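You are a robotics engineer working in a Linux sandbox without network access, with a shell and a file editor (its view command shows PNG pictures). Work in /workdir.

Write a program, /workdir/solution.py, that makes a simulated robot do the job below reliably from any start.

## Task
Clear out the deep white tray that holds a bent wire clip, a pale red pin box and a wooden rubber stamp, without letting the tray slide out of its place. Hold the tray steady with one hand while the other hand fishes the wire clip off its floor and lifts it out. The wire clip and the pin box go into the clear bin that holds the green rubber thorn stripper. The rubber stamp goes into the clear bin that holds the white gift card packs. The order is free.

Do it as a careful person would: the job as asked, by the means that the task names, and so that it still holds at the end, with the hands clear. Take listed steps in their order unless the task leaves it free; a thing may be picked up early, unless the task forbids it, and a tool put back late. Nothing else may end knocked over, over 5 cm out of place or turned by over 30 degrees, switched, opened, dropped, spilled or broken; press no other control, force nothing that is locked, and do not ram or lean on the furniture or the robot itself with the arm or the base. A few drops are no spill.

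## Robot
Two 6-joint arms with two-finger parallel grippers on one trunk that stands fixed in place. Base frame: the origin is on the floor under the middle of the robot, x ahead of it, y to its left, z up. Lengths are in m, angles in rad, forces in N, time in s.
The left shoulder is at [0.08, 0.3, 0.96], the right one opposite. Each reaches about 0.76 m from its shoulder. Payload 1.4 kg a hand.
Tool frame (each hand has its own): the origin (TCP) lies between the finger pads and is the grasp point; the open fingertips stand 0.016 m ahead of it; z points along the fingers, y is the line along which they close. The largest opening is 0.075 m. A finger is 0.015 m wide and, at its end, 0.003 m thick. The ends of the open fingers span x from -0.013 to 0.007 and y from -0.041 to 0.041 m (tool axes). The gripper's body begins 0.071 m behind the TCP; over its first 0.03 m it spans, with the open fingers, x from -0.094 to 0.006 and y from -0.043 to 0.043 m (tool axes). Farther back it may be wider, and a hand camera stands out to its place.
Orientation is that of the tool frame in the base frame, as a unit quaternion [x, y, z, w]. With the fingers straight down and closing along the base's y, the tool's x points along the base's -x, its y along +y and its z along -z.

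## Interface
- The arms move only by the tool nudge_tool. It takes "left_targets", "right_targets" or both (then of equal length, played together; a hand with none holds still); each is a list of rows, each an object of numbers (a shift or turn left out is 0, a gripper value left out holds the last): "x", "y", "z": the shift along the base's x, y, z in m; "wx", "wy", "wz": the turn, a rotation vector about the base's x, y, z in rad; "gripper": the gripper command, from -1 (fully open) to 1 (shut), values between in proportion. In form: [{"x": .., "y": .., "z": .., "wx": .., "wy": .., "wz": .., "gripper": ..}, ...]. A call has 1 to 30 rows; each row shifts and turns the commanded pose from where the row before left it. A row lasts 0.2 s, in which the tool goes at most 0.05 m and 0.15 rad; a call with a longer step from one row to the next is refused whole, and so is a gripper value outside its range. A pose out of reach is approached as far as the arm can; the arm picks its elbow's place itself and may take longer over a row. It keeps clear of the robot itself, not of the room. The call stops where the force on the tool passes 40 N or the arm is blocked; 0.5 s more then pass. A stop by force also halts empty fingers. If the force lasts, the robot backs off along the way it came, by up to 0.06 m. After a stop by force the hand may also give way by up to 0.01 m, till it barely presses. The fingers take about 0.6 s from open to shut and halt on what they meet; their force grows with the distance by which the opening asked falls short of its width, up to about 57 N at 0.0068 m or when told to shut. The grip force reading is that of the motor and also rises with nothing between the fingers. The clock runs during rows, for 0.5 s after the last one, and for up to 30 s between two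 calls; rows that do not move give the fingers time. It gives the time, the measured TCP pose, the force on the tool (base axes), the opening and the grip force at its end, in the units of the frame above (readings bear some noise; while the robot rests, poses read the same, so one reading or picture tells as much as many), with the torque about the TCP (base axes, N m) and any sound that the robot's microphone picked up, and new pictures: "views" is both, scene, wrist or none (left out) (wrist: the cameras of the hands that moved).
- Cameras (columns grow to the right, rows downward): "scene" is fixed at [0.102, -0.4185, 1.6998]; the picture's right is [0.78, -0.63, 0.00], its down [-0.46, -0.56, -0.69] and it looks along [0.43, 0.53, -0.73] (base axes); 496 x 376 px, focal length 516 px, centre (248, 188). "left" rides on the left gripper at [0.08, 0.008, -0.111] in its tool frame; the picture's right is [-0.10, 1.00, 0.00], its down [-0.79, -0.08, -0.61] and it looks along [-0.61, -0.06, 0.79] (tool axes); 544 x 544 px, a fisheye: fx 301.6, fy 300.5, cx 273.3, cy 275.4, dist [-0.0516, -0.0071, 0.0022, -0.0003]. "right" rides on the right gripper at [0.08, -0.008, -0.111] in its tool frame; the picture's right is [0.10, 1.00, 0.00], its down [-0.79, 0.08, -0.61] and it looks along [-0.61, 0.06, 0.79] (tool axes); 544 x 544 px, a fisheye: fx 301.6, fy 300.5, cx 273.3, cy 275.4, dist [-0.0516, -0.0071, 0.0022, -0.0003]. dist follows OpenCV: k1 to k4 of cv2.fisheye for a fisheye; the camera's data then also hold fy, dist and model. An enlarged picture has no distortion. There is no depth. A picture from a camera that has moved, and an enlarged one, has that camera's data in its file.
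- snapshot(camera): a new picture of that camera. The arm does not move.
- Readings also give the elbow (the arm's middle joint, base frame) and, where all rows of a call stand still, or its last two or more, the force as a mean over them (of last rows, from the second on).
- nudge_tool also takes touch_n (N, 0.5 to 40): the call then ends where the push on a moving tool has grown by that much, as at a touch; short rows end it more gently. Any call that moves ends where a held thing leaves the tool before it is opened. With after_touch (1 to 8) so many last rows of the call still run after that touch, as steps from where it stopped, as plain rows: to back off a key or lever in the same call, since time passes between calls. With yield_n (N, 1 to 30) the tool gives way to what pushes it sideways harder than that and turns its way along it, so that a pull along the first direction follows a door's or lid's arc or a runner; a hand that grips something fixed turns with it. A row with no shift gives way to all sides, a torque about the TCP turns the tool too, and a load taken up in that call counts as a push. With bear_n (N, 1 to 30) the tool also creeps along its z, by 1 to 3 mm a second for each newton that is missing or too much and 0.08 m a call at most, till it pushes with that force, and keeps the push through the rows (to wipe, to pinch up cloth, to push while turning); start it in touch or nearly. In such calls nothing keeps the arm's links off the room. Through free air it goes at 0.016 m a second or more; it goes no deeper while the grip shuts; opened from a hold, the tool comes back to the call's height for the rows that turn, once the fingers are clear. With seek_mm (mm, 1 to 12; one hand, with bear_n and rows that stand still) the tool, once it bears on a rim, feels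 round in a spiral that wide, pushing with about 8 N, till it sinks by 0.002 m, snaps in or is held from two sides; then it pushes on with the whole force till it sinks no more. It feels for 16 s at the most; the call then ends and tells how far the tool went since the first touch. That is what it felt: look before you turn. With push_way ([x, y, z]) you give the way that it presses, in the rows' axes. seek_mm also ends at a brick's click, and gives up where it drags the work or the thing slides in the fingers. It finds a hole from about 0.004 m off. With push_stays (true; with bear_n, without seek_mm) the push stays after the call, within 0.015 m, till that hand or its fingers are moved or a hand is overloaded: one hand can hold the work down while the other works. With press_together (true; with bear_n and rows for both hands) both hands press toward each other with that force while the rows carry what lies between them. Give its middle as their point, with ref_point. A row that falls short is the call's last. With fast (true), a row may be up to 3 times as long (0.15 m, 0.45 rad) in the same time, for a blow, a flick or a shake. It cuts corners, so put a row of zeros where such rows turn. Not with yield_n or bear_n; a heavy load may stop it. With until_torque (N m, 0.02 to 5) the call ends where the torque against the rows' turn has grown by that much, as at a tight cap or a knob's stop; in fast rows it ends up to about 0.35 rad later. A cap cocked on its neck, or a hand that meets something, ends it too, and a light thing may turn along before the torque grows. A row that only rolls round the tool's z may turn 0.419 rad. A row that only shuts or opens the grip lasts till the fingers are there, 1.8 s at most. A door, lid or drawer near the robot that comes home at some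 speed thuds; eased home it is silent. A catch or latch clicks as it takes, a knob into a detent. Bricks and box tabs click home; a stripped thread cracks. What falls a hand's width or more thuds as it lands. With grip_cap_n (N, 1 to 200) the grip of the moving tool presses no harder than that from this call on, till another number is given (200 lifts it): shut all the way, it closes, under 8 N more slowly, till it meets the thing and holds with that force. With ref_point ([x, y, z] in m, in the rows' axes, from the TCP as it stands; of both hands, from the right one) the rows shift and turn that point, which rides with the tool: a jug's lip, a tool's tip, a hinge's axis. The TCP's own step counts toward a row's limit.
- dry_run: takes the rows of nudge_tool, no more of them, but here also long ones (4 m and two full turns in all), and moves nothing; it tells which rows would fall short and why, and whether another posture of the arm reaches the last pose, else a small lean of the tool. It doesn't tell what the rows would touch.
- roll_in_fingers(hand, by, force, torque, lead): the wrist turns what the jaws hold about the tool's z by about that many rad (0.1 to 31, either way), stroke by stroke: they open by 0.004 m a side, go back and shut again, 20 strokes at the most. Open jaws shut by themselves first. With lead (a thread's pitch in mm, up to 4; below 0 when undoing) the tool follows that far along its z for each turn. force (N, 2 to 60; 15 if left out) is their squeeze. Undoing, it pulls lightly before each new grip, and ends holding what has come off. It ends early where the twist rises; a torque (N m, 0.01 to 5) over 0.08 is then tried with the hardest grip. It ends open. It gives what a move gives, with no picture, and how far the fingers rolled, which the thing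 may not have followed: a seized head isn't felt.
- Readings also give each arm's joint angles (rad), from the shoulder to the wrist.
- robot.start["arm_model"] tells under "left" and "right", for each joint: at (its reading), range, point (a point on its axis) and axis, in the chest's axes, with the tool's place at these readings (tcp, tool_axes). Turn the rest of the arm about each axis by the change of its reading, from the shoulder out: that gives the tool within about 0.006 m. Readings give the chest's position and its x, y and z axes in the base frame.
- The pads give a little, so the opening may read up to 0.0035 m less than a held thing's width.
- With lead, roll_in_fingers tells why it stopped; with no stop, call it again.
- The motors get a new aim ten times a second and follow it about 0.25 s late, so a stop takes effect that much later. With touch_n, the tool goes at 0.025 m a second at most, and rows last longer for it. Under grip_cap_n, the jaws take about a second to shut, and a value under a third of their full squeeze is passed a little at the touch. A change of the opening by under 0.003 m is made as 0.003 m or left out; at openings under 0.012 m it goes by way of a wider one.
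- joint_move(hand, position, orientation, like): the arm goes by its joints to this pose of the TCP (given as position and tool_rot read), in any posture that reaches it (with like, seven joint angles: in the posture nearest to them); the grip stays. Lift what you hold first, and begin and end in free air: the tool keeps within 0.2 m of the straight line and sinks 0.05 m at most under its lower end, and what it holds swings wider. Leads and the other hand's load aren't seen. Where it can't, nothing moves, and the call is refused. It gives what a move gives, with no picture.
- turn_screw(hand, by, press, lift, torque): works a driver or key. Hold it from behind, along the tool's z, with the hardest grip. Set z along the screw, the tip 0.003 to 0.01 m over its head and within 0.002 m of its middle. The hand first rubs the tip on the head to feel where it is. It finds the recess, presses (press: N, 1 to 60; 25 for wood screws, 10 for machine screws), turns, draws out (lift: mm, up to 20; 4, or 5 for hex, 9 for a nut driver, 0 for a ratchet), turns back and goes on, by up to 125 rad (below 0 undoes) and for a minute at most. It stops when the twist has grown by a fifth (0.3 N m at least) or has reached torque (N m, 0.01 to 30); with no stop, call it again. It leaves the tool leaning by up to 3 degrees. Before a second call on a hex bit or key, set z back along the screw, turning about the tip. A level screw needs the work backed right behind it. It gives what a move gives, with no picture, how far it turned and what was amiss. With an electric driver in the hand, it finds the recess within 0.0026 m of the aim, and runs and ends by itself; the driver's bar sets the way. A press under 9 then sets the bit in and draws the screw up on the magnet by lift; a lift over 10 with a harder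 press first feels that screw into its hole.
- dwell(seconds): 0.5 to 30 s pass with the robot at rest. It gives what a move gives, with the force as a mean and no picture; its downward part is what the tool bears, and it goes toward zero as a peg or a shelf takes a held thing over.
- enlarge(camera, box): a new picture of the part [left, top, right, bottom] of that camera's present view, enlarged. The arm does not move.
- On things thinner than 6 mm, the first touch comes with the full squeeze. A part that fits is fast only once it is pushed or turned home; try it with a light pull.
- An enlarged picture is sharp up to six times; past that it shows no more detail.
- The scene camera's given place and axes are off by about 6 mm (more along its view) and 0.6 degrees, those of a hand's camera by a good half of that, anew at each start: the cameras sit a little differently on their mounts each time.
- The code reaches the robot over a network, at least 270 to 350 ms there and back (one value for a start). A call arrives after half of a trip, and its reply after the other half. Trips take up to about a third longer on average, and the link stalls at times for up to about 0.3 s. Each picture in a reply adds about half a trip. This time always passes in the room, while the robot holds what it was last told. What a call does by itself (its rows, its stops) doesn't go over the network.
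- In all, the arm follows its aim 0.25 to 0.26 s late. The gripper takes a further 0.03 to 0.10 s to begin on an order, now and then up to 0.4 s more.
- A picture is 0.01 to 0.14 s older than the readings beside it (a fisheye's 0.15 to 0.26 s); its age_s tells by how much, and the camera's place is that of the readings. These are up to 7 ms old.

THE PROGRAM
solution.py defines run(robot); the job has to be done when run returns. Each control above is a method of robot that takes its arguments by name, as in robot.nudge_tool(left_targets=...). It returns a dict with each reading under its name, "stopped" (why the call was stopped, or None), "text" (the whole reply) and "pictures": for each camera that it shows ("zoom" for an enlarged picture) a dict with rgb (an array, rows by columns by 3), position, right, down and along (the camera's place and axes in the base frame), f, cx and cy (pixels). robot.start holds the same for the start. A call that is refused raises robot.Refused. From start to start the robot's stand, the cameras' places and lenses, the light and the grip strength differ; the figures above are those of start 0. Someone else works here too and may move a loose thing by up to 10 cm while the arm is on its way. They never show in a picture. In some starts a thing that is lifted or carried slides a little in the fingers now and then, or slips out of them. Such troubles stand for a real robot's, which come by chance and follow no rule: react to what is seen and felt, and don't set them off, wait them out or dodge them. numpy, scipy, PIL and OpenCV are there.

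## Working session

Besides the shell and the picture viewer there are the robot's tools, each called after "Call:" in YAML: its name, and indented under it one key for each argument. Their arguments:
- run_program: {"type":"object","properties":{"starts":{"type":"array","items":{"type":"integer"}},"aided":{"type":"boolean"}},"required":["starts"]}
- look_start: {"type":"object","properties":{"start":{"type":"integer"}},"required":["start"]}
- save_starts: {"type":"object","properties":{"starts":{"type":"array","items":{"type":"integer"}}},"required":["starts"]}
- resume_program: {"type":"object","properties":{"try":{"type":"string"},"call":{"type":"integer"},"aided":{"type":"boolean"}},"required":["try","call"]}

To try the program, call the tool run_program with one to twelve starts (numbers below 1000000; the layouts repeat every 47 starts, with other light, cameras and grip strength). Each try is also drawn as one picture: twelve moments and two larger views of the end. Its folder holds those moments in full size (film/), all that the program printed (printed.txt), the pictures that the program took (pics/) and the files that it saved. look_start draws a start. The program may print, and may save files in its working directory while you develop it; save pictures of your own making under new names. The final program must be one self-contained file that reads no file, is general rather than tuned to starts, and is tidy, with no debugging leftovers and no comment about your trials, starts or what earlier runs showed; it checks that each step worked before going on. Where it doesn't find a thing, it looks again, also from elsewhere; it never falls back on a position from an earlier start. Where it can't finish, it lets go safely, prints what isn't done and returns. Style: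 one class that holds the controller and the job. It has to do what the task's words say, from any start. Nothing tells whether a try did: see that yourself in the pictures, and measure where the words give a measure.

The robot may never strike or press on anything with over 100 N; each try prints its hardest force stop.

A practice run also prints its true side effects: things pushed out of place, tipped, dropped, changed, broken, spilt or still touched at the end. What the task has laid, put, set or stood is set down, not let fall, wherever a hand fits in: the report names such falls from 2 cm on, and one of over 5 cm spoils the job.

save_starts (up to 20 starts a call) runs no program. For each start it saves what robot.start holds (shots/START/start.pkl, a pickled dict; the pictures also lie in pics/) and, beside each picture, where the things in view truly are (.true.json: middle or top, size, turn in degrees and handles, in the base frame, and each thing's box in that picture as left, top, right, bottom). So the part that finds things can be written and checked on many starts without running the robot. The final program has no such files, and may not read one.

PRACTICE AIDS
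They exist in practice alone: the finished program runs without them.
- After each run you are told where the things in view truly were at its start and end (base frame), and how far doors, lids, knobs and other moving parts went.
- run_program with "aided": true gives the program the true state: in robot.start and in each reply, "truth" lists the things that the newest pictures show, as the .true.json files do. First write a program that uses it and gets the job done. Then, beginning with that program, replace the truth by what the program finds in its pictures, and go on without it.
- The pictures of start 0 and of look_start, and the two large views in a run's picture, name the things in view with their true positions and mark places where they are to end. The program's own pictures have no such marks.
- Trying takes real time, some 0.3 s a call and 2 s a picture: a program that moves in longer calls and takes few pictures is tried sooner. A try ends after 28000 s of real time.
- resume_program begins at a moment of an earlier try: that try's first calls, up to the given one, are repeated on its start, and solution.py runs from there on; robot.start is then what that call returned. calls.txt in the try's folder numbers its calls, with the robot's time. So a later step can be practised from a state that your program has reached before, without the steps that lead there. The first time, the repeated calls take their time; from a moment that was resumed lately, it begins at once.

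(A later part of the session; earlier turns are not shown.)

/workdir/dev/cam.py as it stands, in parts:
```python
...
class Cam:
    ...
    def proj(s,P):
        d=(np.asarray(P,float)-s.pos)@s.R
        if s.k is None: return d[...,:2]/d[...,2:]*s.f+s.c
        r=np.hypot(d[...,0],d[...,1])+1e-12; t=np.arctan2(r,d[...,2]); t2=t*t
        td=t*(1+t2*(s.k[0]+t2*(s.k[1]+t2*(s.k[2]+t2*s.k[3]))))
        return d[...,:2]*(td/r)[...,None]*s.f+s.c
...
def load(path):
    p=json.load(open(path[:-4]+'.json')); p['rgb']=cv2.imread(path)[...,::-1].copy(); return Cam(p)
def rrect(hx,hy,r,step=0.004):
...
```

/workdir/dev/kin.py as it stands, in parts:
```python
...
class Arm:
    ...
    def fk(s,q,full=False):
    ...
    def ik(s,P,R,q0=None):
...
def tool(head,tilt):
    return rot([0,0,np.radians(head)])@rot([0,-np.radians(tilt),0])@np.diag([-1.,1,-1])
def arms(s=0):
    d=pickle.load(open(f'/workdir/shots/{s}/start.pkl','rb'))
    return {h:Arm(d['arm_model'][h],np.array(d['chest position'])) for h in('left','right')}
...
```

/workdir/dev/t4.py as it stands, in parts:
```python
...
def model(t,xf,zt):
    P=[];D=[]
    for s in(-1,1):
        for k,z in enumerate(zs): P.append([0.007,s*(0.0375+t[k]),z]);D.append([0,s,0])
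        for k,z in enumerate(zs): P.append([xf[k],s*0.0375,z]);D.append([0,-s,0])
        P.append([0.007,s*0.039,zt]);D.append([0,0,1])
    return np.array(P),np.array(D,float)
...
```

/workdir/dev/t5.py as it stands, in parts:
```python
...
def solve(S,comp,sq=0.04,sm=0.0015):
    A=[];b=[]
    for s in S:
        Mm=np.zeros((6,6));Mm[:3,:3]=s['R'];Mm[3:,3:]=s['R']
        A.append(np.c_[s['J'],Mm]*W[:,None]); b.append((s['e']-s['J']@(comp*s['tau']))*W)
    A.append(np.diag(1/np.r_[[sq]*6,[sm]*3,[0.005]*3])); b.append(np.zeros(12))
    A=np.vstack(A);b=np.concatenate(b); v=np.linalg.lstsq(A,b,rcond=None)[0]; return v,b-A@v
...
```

View /workdir/view/m1.png

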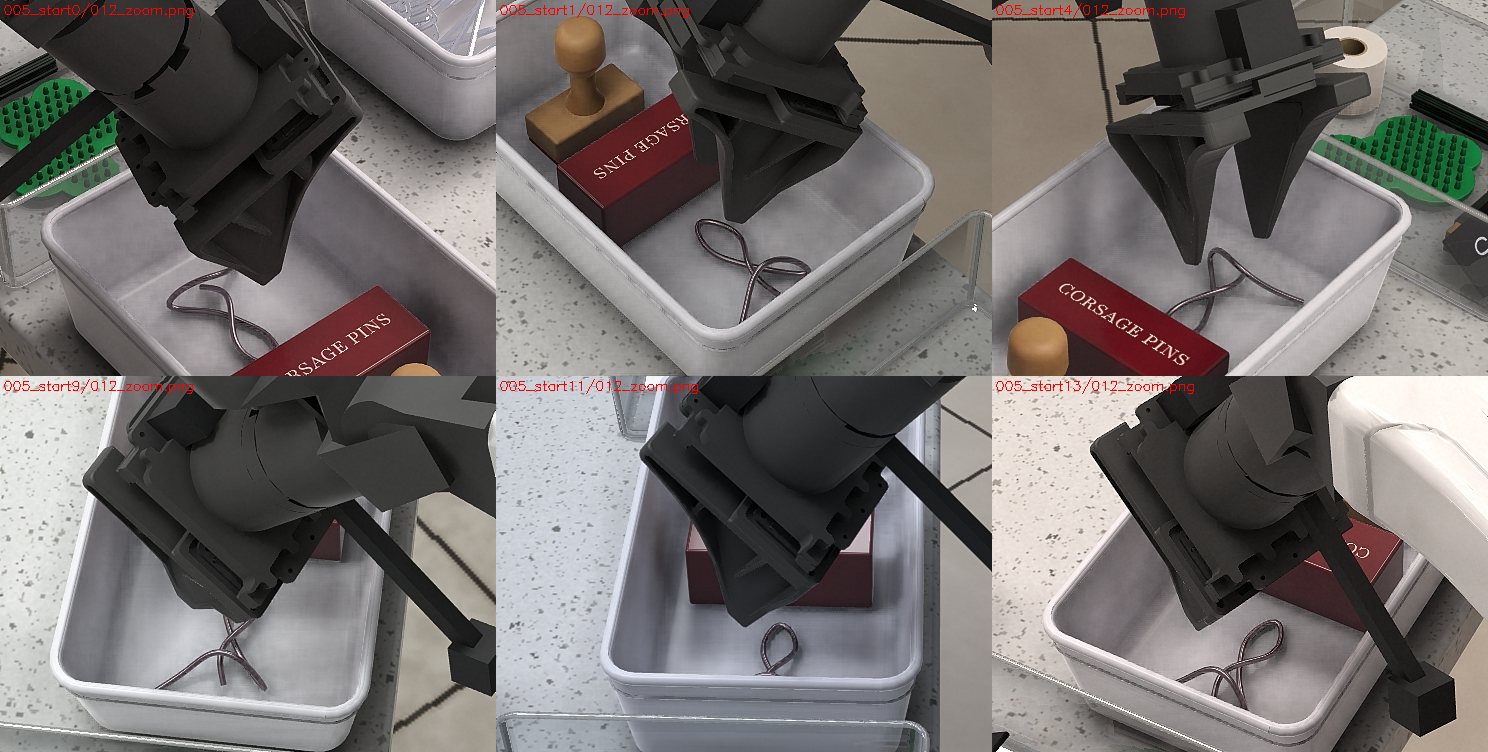

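```bash
cd /workdir; cat > dev/t13.py <<'E'
from kin import *
from cam import Cam
import json
np.set_printoptions(linewidth=200,suppress=True,precision=2)
C=[]
for s in range(36):
    d=pickle.load(open(f'/workdir/shots/{s}/start.pkl','rb')); t=json.load(open(f'/workdir/shots/{s}/pics/000_scene.true.json')); t=t['things'] if isinstance(t,dict) else t
    y0=[x for x in t if x['name']=='ribbon tray'][0]['centre'][1]; c=Cam(d['pictures']['scene']); C.append((c,y0))
print(np.array([np.r_[c.pos,c.f[0]/100] for c,y in C]).T)
A=arms(1)
def spheres(h,P,R):
    q,e=A[h].ik(np.array(P),R); p,r,pts,ax=A[h].fk(q,True)
    chain=[pts[1],pts[2],pts[3],pts[4],pts[5],p-r[:,2]*0.08-r[:,0]*0.04,p]
    S=[a+(b-a)*t for a,b in zip(chain,chain[1:]) for t in np.linspace(0,1,6)]
    return np.array(S),e,q
for P,hd,tl in [((.306,.3,.885),0,0),((.32,.3,1.04),0,20),((.28,.3,1.0),0,20),((.3,.3,1.0),0,35),((.34,.3,1.04),0,45),((.26,.42,1.0),30,25),((.2,.48,1.0),50,25),((.24,.32,.95),0,15),((.3,.36,1.03),15,40),((.27,.44,1.03),35,40)]:
    S=[];out=[]
    for h,sg in(('left',1),('right',-1)):
        s_,e,q=spheres(h,[P[0],sg*P[1],P[2]],tool(sg*hd,tl)); S.append(s_)
    S=np.vstack(S)
    for c,y0 in C:
        G=np.array([[x,y0+y,0.95] for x in np.linspace(.46,.66,6) for y in np.linspace(-.27,.29,15)])
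        d=G-c.pos; d/=np.linalg.norm(d,axis=1,keepdims=True); dist=np.linalg.norm(np.cross(d[:,None],S-c.pos),axis=-1).min(1)
        uv=c.proj(G); out.append(((dist<0.045).mean(),((uv<0)|(uv>[496,376])).any(1).mean()))
    out=np.array(out); print(P,hd,tl,'e %.4f'%e,q,'occl mean %.3f max %.2f'%(out[:,0].mean(),out[:,0].max()),'outside',out[:,1].max())
E
cd dev; python3 t13.py
```

```text
[[ 0.1   0.93  1.02  0.56  0.93  0.53  0.07  1.1   0.94  0.43  0.29  0.47  1.06  0.21  0.38  1.07  0.48  1.    0.68  0.47  0.51  0.63  0.52  0.57  0.5   0.23  1.    0.59  0.34  0.98  1.01  0.23
   0.15  0.58  0.51  0.52]
 [-0.42  0.45 -0.19 -0.53 -0.54 -0.59 -0.55 -0.2  -0.36  0.55 -0.61  0.71 -0.29  0.54 -0.57  0.15  0.55 -0.24 -0.45  0.49 -0.71  0.68 -0.57 -0.67  0.6  -0.49  0.22  0.52 -0.47  0.45  0.46 -0.67
  -0.56 -0.63  0.72 -0.7 ]
 [ 1.7   1.65  1.71  1.72  1.56  1.7   2.05  1.62  1.71  1.75  1.65  1.57  1.62  1.68  1.71  1.67  1.74  1.71  1.75  1.78  1.55  1.6   1.71  1.6   1.71  1.74  1.73  1.76  1.78  1.61  1.57  1.56
   1.63  1.65  1.54  1.57]
 [ 5.17  4.06  5.17  5.17  5.17  5.17  5.17  5.17  5.17  3.99  4.96  4.24  5.17  3.43  5.16  5.08  4.13  5.17  5.17  4.11  5.17  3.76  5.17  5.17  3.8   4.31  4.25  3.63  5.16  4.    4.09  3.97
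   3.96  5.17  4.21  5.17]]
(0.306, 0.3, 0.885) 0 0 e 0.0000 [0.   0.14 0.   2.06 0.94 1.57 0.  ] occl mean 0.004 max 0.04 outside 0.03333333333333333
(0.32, 0.3, 1.04) 0 20 e 0.0000 [ 0.   -0.17  0.    1.74  1.22  1.57  0.  ] occl mean 0.012 max 0.17 outside 0.03333333333333333
(0.28, 0.3, 1.0) 0 20 e 0.0001 [ 0.   -0.35  0.    2.03  1.11  1.57  0.  ] occl mean 0.000 max 0.00 outside 0.03333333333333333
(0.3, 0.3, 1.0) 0 35 e 0.0000 [ 0.   -0.52  0.    2.2   0.85  1.57  0.  ] occl mean 0.000 max 0.00 outside 0.03333333333333333
(0.34, 0.3, 1.04) 0 45 e 0.0000 [ 0.   -0.5   0.    2.11  0.74  1.57  0.  ] occl mean 0.000 max 0.00 outside 0.03333333333333333
(0.26, 0.42, 1.0) 30 25 e 0.0000 [-0.54 -0.38  0.    2.07  1.02  1.56 -0.02] occl mean 0.000 max 0.00 outside 0.03333333333333333
(0.2, 0.48, 1.0) 50 25 e 0.0000 [-0.91 -0.4   0.    2.08  1.03  1.55 -0.04] occl mean 0.000 max 0.00 outside 0.03333333333333333
(0.24, 0.32, 0.95) 0 15 e 0.0001 [-0.11 -0.43  0.    2.27  1.05  1.54 -0.11] occl mean 0.000 max 0.00 outside 0.03333333333333333
(0.3, 0.36, 1.03) 15 40 e 0.0000 [-0.24 -0.55  0.    2.13  0.86  1.59  0.02] occl mean 0.000 max 0.00 outside 0.03333333333333333
(0.27, 0.44, 1.03) 35 40 e 0.0000 [-0.58 -0.53  0.    2.12  0.85  1.59  0.03] occl mean 0.000 max 0.00 outside 0.03333333333333333
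```

```bash
mkdir -p /workdir/src && cd /workdir && cat > src/a_geo.py <<'E'
"""Clears a tray into two bins with a two-armed robot.

The scene camera finds the tray, the bins and the things.  The tray's rim, seen by a hand's
camera, tells where that hand truly is.  Grips and places are chosen against a model of the
hand and of all that stands near.  Lengths are in m; headings and tilts are in degrees.
"""
from types import SimpleNamespace

import cv2
import numpy as np
from scipy import ndimage
from scipy.spatial import ConvexHull
from scipy.spatial.transform import Rotation

inv = np.linalg.inv
norm = np.linalg.norm
UP = np.array([0.0, 0.0, 1.0])

TABLE = 0.900
FLOOR = TABLE + 0.004
WORK_AREA = np.array([[0.42, -0.42], [0.80, 0.42]])
TRAY = SimpleNamespace(half=np.array([0.0742, 0.1217]), rim=TABLE + 0.070, lean=0.15)
TOOL_BIN = SimpleNamespace(half=np.array([0.0988, 0.0718]), rim=TABLE + 0.067, lean=0.05)
CARD_BIN = SimpleNamespace(half=np.array([0.0938, 0.0663]), rim=TABLE + 0.067, lean=0.05)
BEAD = 0.0022


# ---------------------------------------------------------------- poses (4 x 4, or stacks of them)

def turn(vector):
    vector = np.asarray(vector, float)
    matrices = Rotation.from_rotvec(vector.reshape(-1, 3)).as_matrix()
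    return matrices.reshape(vector.shape[:-1] + (3, 3))


def pose(position, rotation=np.eye(3)):
    position = np.asarray(position, float)
    result = np.zeros(np.broadcast_shapes(position.shape[:-1], rotation.shape[:-2]) + (4, 4))
    result[..., :3, :3], result[..., :3, 3], result[..., 3, 3] = rotation, position, 1
    return result


def about_z(degrees):
    return turn(np.radians(degrees)[..., None] * UP)


def tool_axes(heading, tilt, roll=0.0):
    """Fingers leaning forward from straight down by tilt, toward heading."""
    lean = turn(np.radians(tilt)[..., None] * np.array([0, -1, 0]))
    return about_z(heading) @ lean @ np.diag([-1.0, 1.0, -1.0]) @ about_z(roll)


def carry(frame, points):
    return points @ np.swapaxes(frame[..., :3, :3], -1, -2) + frame[..., None, :3, 3]


def nudged(frame, step):
    """The frame shifted by step[:3] and turned about its own origin by step[3:]."""
    return pose(frame[..., :3, 3] + step[..., :3], turn(step[..., 3:]) @ frame[..., :3, :3])


def raised(frame, height):
    return pose(frame[..., :3, 3] + np.asarray(height)[..., None] * UP, frame[..., :3, :3])


def step_between(start, end):
    rotation = end[..., :3, :3] @ np.swapaxes(start[..., :3, :3], -1, -2)
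    vector = Rotation.from_matrix(rotation.reshape(-1, 3, 3)).as_rotvec()
    shift = end[..., :3, 3] - start[..., :3, 3]
    return np.concatenate([shift, vector.reshape(shift.shape)], -1)


def yaw_of(frame):
    return np.degrees(np.arctan2(frame[..., 1, 0], frame[..., 0, 0]))


def grid(*axes):
    return np.stack(np.meshgrid(*axes, indexing="ij"), -1).reshape(-1, len(axes))


E
cat > src/c_pic.py <<'E'
# ---------------------------------------------------------------- pictures

def view_of(picture, frame=None):
    """A picture with its camera; frame, where given, replaces the camera's reported place."""
    if frame is None:
        axes = np.column_stack([picture[key] for key in ("right", "down", "along")])
        frame = pose(picture["position"], Rotation.from_matrix(axes).as_matrix())
    view = SimpleNamespace(
        frame=frame, rgb=picture["rgb"].astype(np.float32),
        focal=np.array([picture["f"], picture.get("fy", picture["f"])]),
        centre=np.array([picture["cx"], picture["cy"]]),
        fisheye=picture["dist"] if picture.get("model") == "fisheye" else None)
    if view.fisheye is not None:
        rows, columns = np.indices(view.rgb.shape[:2])
        radius = np.hypot(columns - view.centre[0], rows - view.centre[1])
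        view.rgb[radius > 0.985 * view.focal[0]] = np.nan
    return view


def project(view, points):
    local = (points - view.frame[:3, 3]) @ view.frame[:3, :3]
    if view.fisheye is None:
        return local[..., :2] / np.maximum(local[..., 2:], 1e-3) * view.focal + view.centre
    radius = np.hypot(local[..., 0], local[..., 1]) + 1e-12
    angle = np.arctan2(radius, local[..., 2])
    bent = angle * np.polyval([*view.fisheye[::-1], 1.0], angle ** 2)
    return local[..., :2] * (bent / radius)[..., None] * view.focal + view.centre


def sample(image, pixels, outside=np.nan):
    flat = (pixels.reshape(-1, pixels.shape[-2], 2) - 0.5).astype(np.float32)
    values = cv2.remap(image, flat, None, cv2.INTER_LINEAR, borderValue=(outside,) * 3)
    return values.reshape(pixels.shape[:-1] + image.shape[2:])


def log_gray(rgb):
    return np.log(rgb.mean(-1) + 12)


def chroma(rgb):
    """Log ratios red : green and green : blue, less those of the commonest, neutral colour."""
    logs = np.log(cv2.GaussianBlur(rgb, (0, 0), 0.8) + 8)
    ratios = logs[..., :2] - logs[..., 1:]
    bright = rgb.max(-1) < 245
    bright &= rgb.mean(-1) > np.nanpercentile(rgb.mean(-1), 40)
    counts, *edges = np.histogram2d(*ratios[bright].T, bins=120, range=[[-0.3, 0.3]] * 2)
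    peak = np.unravel_index(ndimage.gaussian_filter(counts, 3).argmax(), counts.shape)
    return ratios[..., 0] - edges[0][peak[0]], ratios[..., 1] - edges[1][peak[1]]


def level_plane(frame, half, cell):
    """A raster of points in the frame's x-y plane."""
    xs, ys = (np.arange(-round(h / cell), round(h / cell) + 1) * cell for h in half)
    return carry(frame, grid(xs, ys, [0.0])).reshape(len(xs), len(ys), 3)


def find_outline(view, shape, centre, reach, yaws, cell, allowed=None):
    """The level rectangle of straight edges that best matches a container's rim."""
    gray = log_gray(view.rgb)
    spans = np.round(shape.half / cell).astype(int)
    best = SimpleNamespace(score=-np.inf)
    for yaw in yaws:
        axes = about_z(yaw)
        plane = level_plane(pose([*centre, shape.rim], axes), shape.half + reach, cell)
        flat = sample(gray, project(view, plane))
        sides = []
        for axis in (0, 1):
            ridge = ndimage.gaussian_filter1d(flat, max(0.0012 / cell, 0.8), axis, order=2)
            ridge = np.nan_to_num(ridge / (np.abs(ridge) + 0.015))
            ridge = np.abs(ndimage.uniform_filter1d(ridge, round(0.03 / cell), 1 - axis))
            ridge = ndimage.uniform_filter1d(ridge, round(1.6 * spans[1 - axis]), 1 - axis)
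            ridge = ndimage.gaussian_filter1d(ridge, 0.0015 / cell, axis)
            sides += [np.roll(ridge, sign * spans[axis], axis) for sign in (-1, 1)]
        inner = np.s_[spans[0]:-spans[0], spans[1]:-spans[1]]
        scores, centres = np.prod(sides, 0)[inner] ** 0.25, plane[inner]
        if allowed is not None:
            scores = scores * allowed(centres, axes)
        cell_index = np.unravel_index(scores.argmax(), scores.shape)
        if scores[cell_index] > best.score:
            best = SimpleNamespace(score=scores[cell_index], frame=pose(centres[cell_index], axes))
    return best


E
cat > dev/u1.py <<'E'
import pickle,json,time,glob
exec(open('/workdir/src/a_geo.py').read()+open('/workdir/src/c_pic.py').read())
np.set_printoptions(linewidth=200,suppress=True,precision=1)
for s in range(0,36,2):
    d=pickle.load(open(f'/workdir/shots/{s}/start.pkl','rb')); t=json.load(open(f'/workdir/shots/{s}/pics/000_scene.true.json')); t=t['things'] if isinstance(t,dict) else t
    y0=[x for x in t if x['name']=='ribbon tray'][0]['centre'][1]; v=view_of(d['pictures']['scene']); out=[];t0=time.time()
    for sh,c in((TRAY,[.54,y0]),(TOOL_BIN,[.56,y0+.215]),(CARD_BIN,[.56,y0-.205])):
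        b=find_outline(v,sh,np.array(c)+[.02,.01],0.12,np.arange(-90,90,3.),0.002)
        out.append('%s yaw %4.0f sc %.2f'%((b.frame[:2,3]-c)*1e3,yaw_of(b.frame),b.score))
    print(s,*out,'%.1f'%(time.time()-t0),sep=' | ')
E
python3 dev/u1.py
```

```text
0 | [-12.  -4.] yaw    0 sc 0.86 | [-10. -12.] yaw    0 sc 0.67 | [-8. -6.] yaw    0 sc 0.74 | 0.6
2 | [2. 2.] yaw    0 sc 0.88 | [ 2. -2.] yaw    0 sc 0.76 | [2. 2.] yaw    0 sc 0.67 | 0.6
4 | [-4. -6.] yaw    0 sc 0.85 | [ -6. -10.] yaw    0 sc 0.65 | [-4. -6.] yaw    0 sc 0.67 | 0.6
6 | [16. -2.] yaw    0 sc 0.84 | [22. -2.] yaw    0 sc 0.60 | [-18.  -8.] yaw    0 sc 0.64 | 0.6
8 | [ 0. 12.] yaw    0 sc 0.80 | [ 4. 10.] yaw    0 sc 0.68 | [2. 8.] yaw    0 sc 0.77 | 0.6
10 | [ 8. 16.] yaw    0 sc 0.80 | [10. 16.] yaw    0 sc 0.57 | [8. 6.] yaw    0 sc 0.75 | 0.6
12 | [ 4. -2.] yaw    0 sc 0.84 | [ 6. -4.] yaw    0 sc 0.69 | [ 8. -4.] yaw    0 sc 0.75 | 0.6
14 | [-8.  8.] yaw    0 sc 0.85 | [-6.  6.] yaw    0 sc 0.57 | [-8.  4.] yaw    0 sc 0.66 | 0.6
16 | [6. 6.] yaw    0 sc 0.83 | [6. 4.] yaw    0 sc 0.73 | [ 4. 16.] yaw    0 sc 0.62 | 0.6
18 | [-4. -4.] yaw    0 sc 0.89 | [-4. -6.] yaw    0 sc 0.55 | [-2. -6.] yaw    0 sc 0.78 | 0.6
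20 | [ 8. 10.] yaw    0 sc 0.83 | [12.  8.] yaw    0 sc 0.62 | [6. 4.] yaw    0 sc 0.61 | 0.6
22 | [-2. -8.] yaw    0 sc 0.85 | [  2. -12.] yaw    0 sc 0.55 | [-6. -6.] yaw    0 sc 0.69 | 0.6
24 | [ 4. -4.] yaw    0 sc 0.81 | [0. 0.] yaw    0 sc 0.80 | [0. 0.] yaw    0 sc 0.52 | 0.6
26 | [-4.  6.] yaw    0 sc 0.83 | [-2.  2.] yaw    0 sc 0.76 | [-2.  8.] yaw    0 sc 0.73 | 0.6
28 | [-4.  8.] yaw    0 sc 0.90 | [-4.  4.] yaw    0 sc 0.61 | [-6.  2.] yaw    0 sc 0.75 | 0.6
30 | [ 8. -4.] yaw    0 sc 0.80 | [10. -2.] yaw    0 sc 0.82 | [10. -8.] yaw    0 sc 0.53 | 0.6
32 | [ 6. -0.] yaw    0 sc 0.86 | [ 6. -6.] yaw    0 sc 0.66 | [ 6. -4.] yaw    0 sc 0.69 | 0.6
34 | [-6. -0.] yaw    0 sc 0.81 | [-6.  2.] yaw    0 sc 0.61 | [-6.  0.] yaw    0 sc 0.65 | 0.5
```

```bash
cd /workdir && cat > dev/u2.py <<'E'
import pickle,json,time,glob
exec(open('/workdir/src/a_geo.py').read()+open('/workdir/src/c_pic.py').read())
np.set_printoptions(linewidth=200,suppress=True,precision=3)
rows=[];ims=[]
for s in range(0,36):
    d=pickle.load(open(f'/workdir/shots/{s}/start.pkl','rb')); t=json.load(open(f'/workdir/shots/{s}/pics/000_scene.true.json')); t=t['things'] if isinstance(t,dict) else t
    y0=[x for x in t if x['name']=='ribbon tray'][0]['centre'][1]; v=view_of(d['pictures']['scene'])
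    rg,gb=chroma(v.rgb)
    pl=level_plane(pose([.6,y0,.95]),[.18,.36],0.002); uv=project(v,pl)
    im=np.nan_to_num(sample(v.rgb,uv)); a=np.nan_to_num(sample(rg,uv)); b=np.nan_to_num(sample(gb,uv))
    c=np.dstack([128+a*1500,128+b*1500,a*0+128]).clip(0,255)
    ims.append(np.hstack([im,c])[::-1,::-1].astype(np.uint8))
sel=[0,1,3,5,6,9,11,13,15,19,20,21,24,26,30,31,33,35]
cv2.imwrite('view/m.png',np.vstack([np.hstack([ims[i] for i in sel[k:k+3]]) for k in range(0,18,3)])[...,::-1])
E
python3 dev/u2.py
```

```text
(no output)
```

View /workdir/view/m.png

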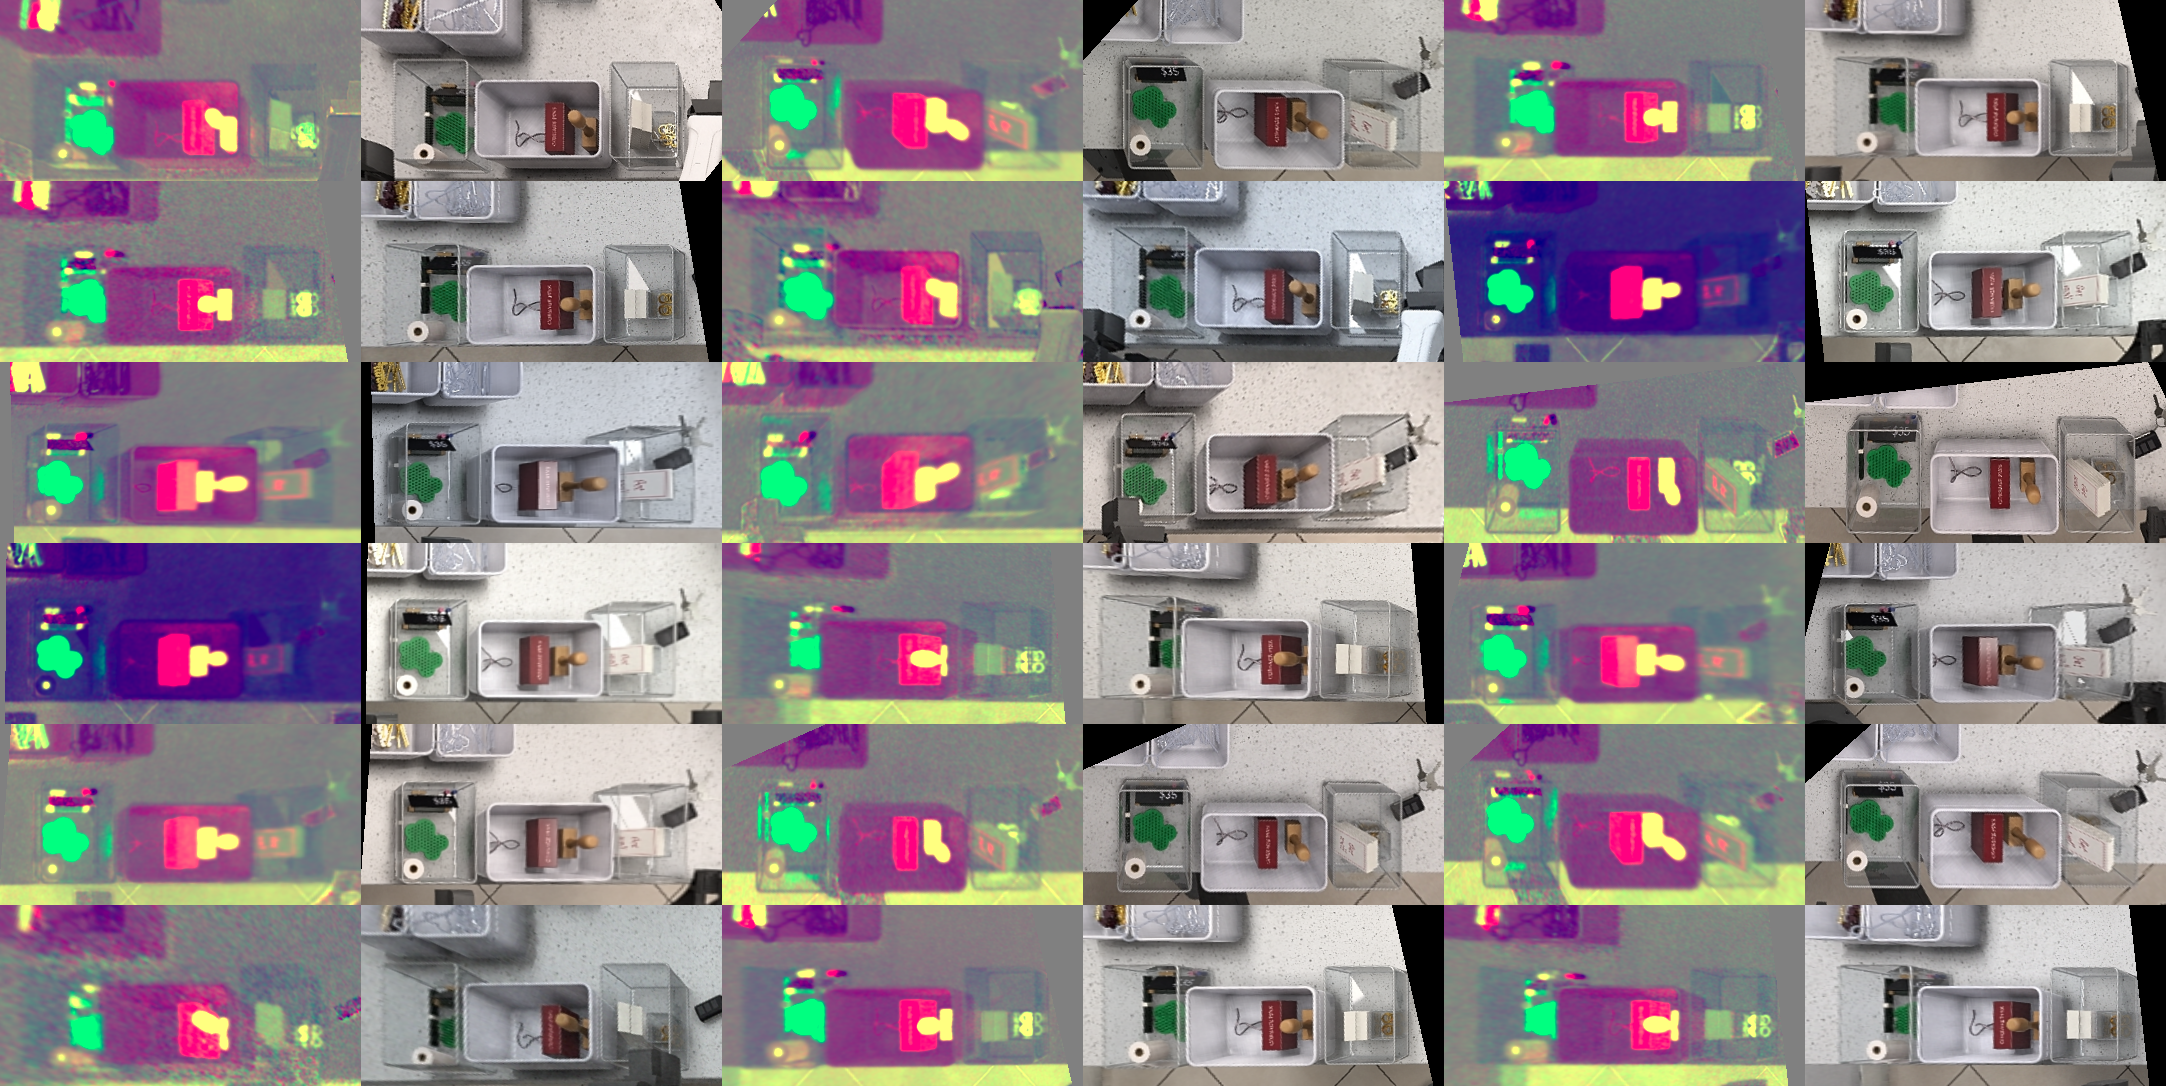

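```bash
cd /workdir && cat > src/d_arm.py <<'E'
# ---------------------------------------------------------------- arm kinematics

def arm_chain(model, chest):
    moving = norm(model["axis"], axis=1) > 0.5
    axes = np.array(model["axis"])[moving] @ chest[:3, :3].T
    tool = Rotation.from_matrix(np.transpose(model["tool_axes"])).as_matrix()
    return SimpleNamespace(
        moving=moving, zero=np.array(model["at"])[moving], limits=np.array(model["range"])[moving],
        axes=axes / norm(axes, axis=1, keepdims=True), tool=chest @ pose(model["tcp"], tool),
        points=carry(chest, np.array(model["point"])[moving]))


def forward(chain, joints):
    """The tool's pose and its Jacobian."""
    frame, points, axes = np.eye(4), [], []
    for k, (point, axis) in enumerate(zip(chain.points, chain.axes)):
        rotation = turn((joints[..., k, None] - chain.zero[k]) * axis)
        frame = frame @ pose(point - rotation @ point, rotation)
        points.append(frame[..., :3, :3] @ point + frame[..., :3, 3])
        axes.append(frame[..., :3, :3] @ axis)
    frame = frame @ chain.tool
    points, axes = np.stack(points, -1), np.stack(axes, -1)
    levers = np.cross(axes, frame[..., :3, 3:] - points, axis=-2)
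    return frame, np.concatenate([levers, axes], -2)


def inverse(chain, frames, seed):
    """Joint angles for the tool poses, and how far (rad) they stay from the joints' ends."""
    joints = np.broadcast_to(seed, frames.shape[:-2] + (6,))
    weights = np.array([1, 1, 1, 0.2, 0.2, 0.2])
    for _ in range(14):
        reached, jacobian = forward(chain, joints)
        error = step_between(reached, frames) * weights
        jacobian = jacobian * weights[:, None]
        transposed = np.swapaxes(jacobian, -1, -2)
        step = np.linalg.solve(transposed @ jacobian + 1e-5 * np.eye(6), transposed @ error[..., None])[..., 0]
        step /= np.maximum(1, np.abs(step).max(-1, keepdims=True) / 0.5)
        joints = np.clip(joints + step, chain.limits[:, 0] + STRETCH, chain.limits[:, 1])
    spare = np.minimum(joints - chain.limits[:, 0] - STRETCH, chain.limits[:, 1] - joints).min(-1)
    return joints, np.where(norm(error, axis=-1) < 5e-4, spare, -1.0)


E
cat >> src/a_geo.py <<'E'
STRETCH = np.array([0, 0, 0.25, 0, 0, 0])
E
cat > dev/u3.py <<'E'
import pickle,json,time,glob
exec(''.join(open('/workdir/src/'+f).read() for f in('a_geo.py','c_pic.py','d_arm.py')))
np.set_printoptions(linewidth=200,suppress=True,precision=3)
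d=pickle.load(open('shots/1/start.pkl','rb'))
import sys; sys.path.insert(0,'dev'); from cam import rrect
rim=np.c_[rrect(.0742,.1217,.017,.02)[0],np.zeros(len(rrect(.0742,.1217,.017,.02)[0]))]
for h,sg,by in(('left',1,.215),('right',-1,-.205)):
    ch=arm_chain(d['arm_model'][h],pose(d['chest position'],np.array(d['chest axes']).T))
    T0=pose(d[h+'_position'],Rotation.from_quat(d[h+'_tool_rot']).as_matrix()); v=view_of(d['pictures'][h]); M=inv(T0)@v.frame
    G=grid([.5,.54,.58,.62],sg*np.array([.06,.1,.14,.18,.22,.26]),[1.08,1.12,1.16],sg*np.array([-40,-20,0,20,40]),[50,58,66],[-110,-90,90,110])
    ok=np.ones(len(G),bool); t0=time.time()
    for y0 in(-.03,.07):
        F=pose(G[:,:3]+[0,y0,0],tool_axes(G[:,3],G[:,4],G[:,5])); q,sp=inverse(ch,F,ch.zero); ok&=sp>0.12
    print(h,len(G),ok.sum(),time.time()-t0)
    out=[]
    for g in G[ok]:
        v.frame=pose(g[:3],tool_axes(g[3],g[4],g[5]))@M
        def vis(P):
            uv=project(v,P); return ((np.hypot(*(uv-v.centre).T)<265)&~((uv[:,1]>235)&(np.abs(uv[:,0]-275)<90+(uv[:,1]-235)*.8))).mean()
        a=vis(grid(.56+np.linspace(-.095,.095,6),by+np.linspace(-.07,.07,5),[.904,.97])); b=vis(rim+[.54,0,.97])
        off=(v.frame[:2,3]-[.57,by])/(v.frame[2,3]-.93)
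        out.append([a*2+b-norm(off),a,b,*off,*v.frame[:3,3],*g])
    out=np.array(out); print(out[np.argsort(-out[:,0])[:8]])
E
python3 dev/u3.py
```

```text
left 4320 2107 0.32518768310546875
[[   1.884    0.95     0.632   -0.648    0.007    0.379    0.217    1.225    0.5      0.22     1.16   -40.      50.     -90.   ]
 [   1.881    0.95     0.263   -0.282   -0.008    0.477    0.212    1.259    0.54     0.14     1.16     0.      50.     110.   ]
 [   1.879    0.983    0.316   -0.404   -0.008    0.437    0.212    1.259    0.5      0.14     1.16     0.      50.     110.   ]
 [   1.843    0.883    0.237   -0.16    -0.008    0.517    0.212    1.259    0.58     0.14     1.16     0.      50.     110.   ]
 [   1.824    0.9      0.684   -0.648   -0.128    0.379    0.177    1.225    0.5      0.18     1.16   -40.      50.     -90.   ]
 [   1.82     0.917    0.553   -0.557    0.101    0.394    0.247    1.247    0.5      0.26     1.16   -40.      50.    -110.   ]
 [   1.819    1.       0.342   -0.523   -0.011    0.405    0.212    1.247    0.5      0.26     1.16   -20.      50.    -110.   ]
 [   1.802    0.867    0.5     -0.43    -0.025    0.434    0.207    1.247    0.54     0.22     1.16   -40.      50.    -110.   ]]
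right 4320 1939 0.3396487236022949
[[   2.006    0.983    0.368   -0.319   -0.079    0.465   -0.231    1.258    0.5     -0.14     1.16    20.      50.    -110.   ]
 [   1.951    0.95     0.263   -0.197   -0.079    0.505   -0.231    1.258    0.54    -0.14     1.16    20.      50.    -110.   ]
 [   1.888    0.95     0.632   -0.643   -0.037    0.379   -0.216    1.226    0.5     -0.22     1.16    40.      50.      90.   ]
 [   1.883    0.967    0.237   -0.286   -0.026    0.476   -0.213    1.258    0.54    -0.14     1.16     0.      50.    -110.   ]
 [   1.881    1.       0.289   -0.408   -0.026    0.436   -0.213    1.258    0.5     -0.14     1.16     0.      50.    -110.   ]
 [   1.877    0.95     0.421   -0.425   -0.13     0.435   -0.246    1.248    0.54    -0.26     1.16    40.      50.     110.   ]
 [   1.867    0.917    0.684   -0.643    0.098    0.379   -0.176    1.226    0.5     -0.18     1.16    40.      50.      90.   ]
 [   1.864    0.917    0.5     -0.469   -0.028    0.426   -0.214    1.237    0.54    -0.22     1.16    40.      58.     110.   ]]
```

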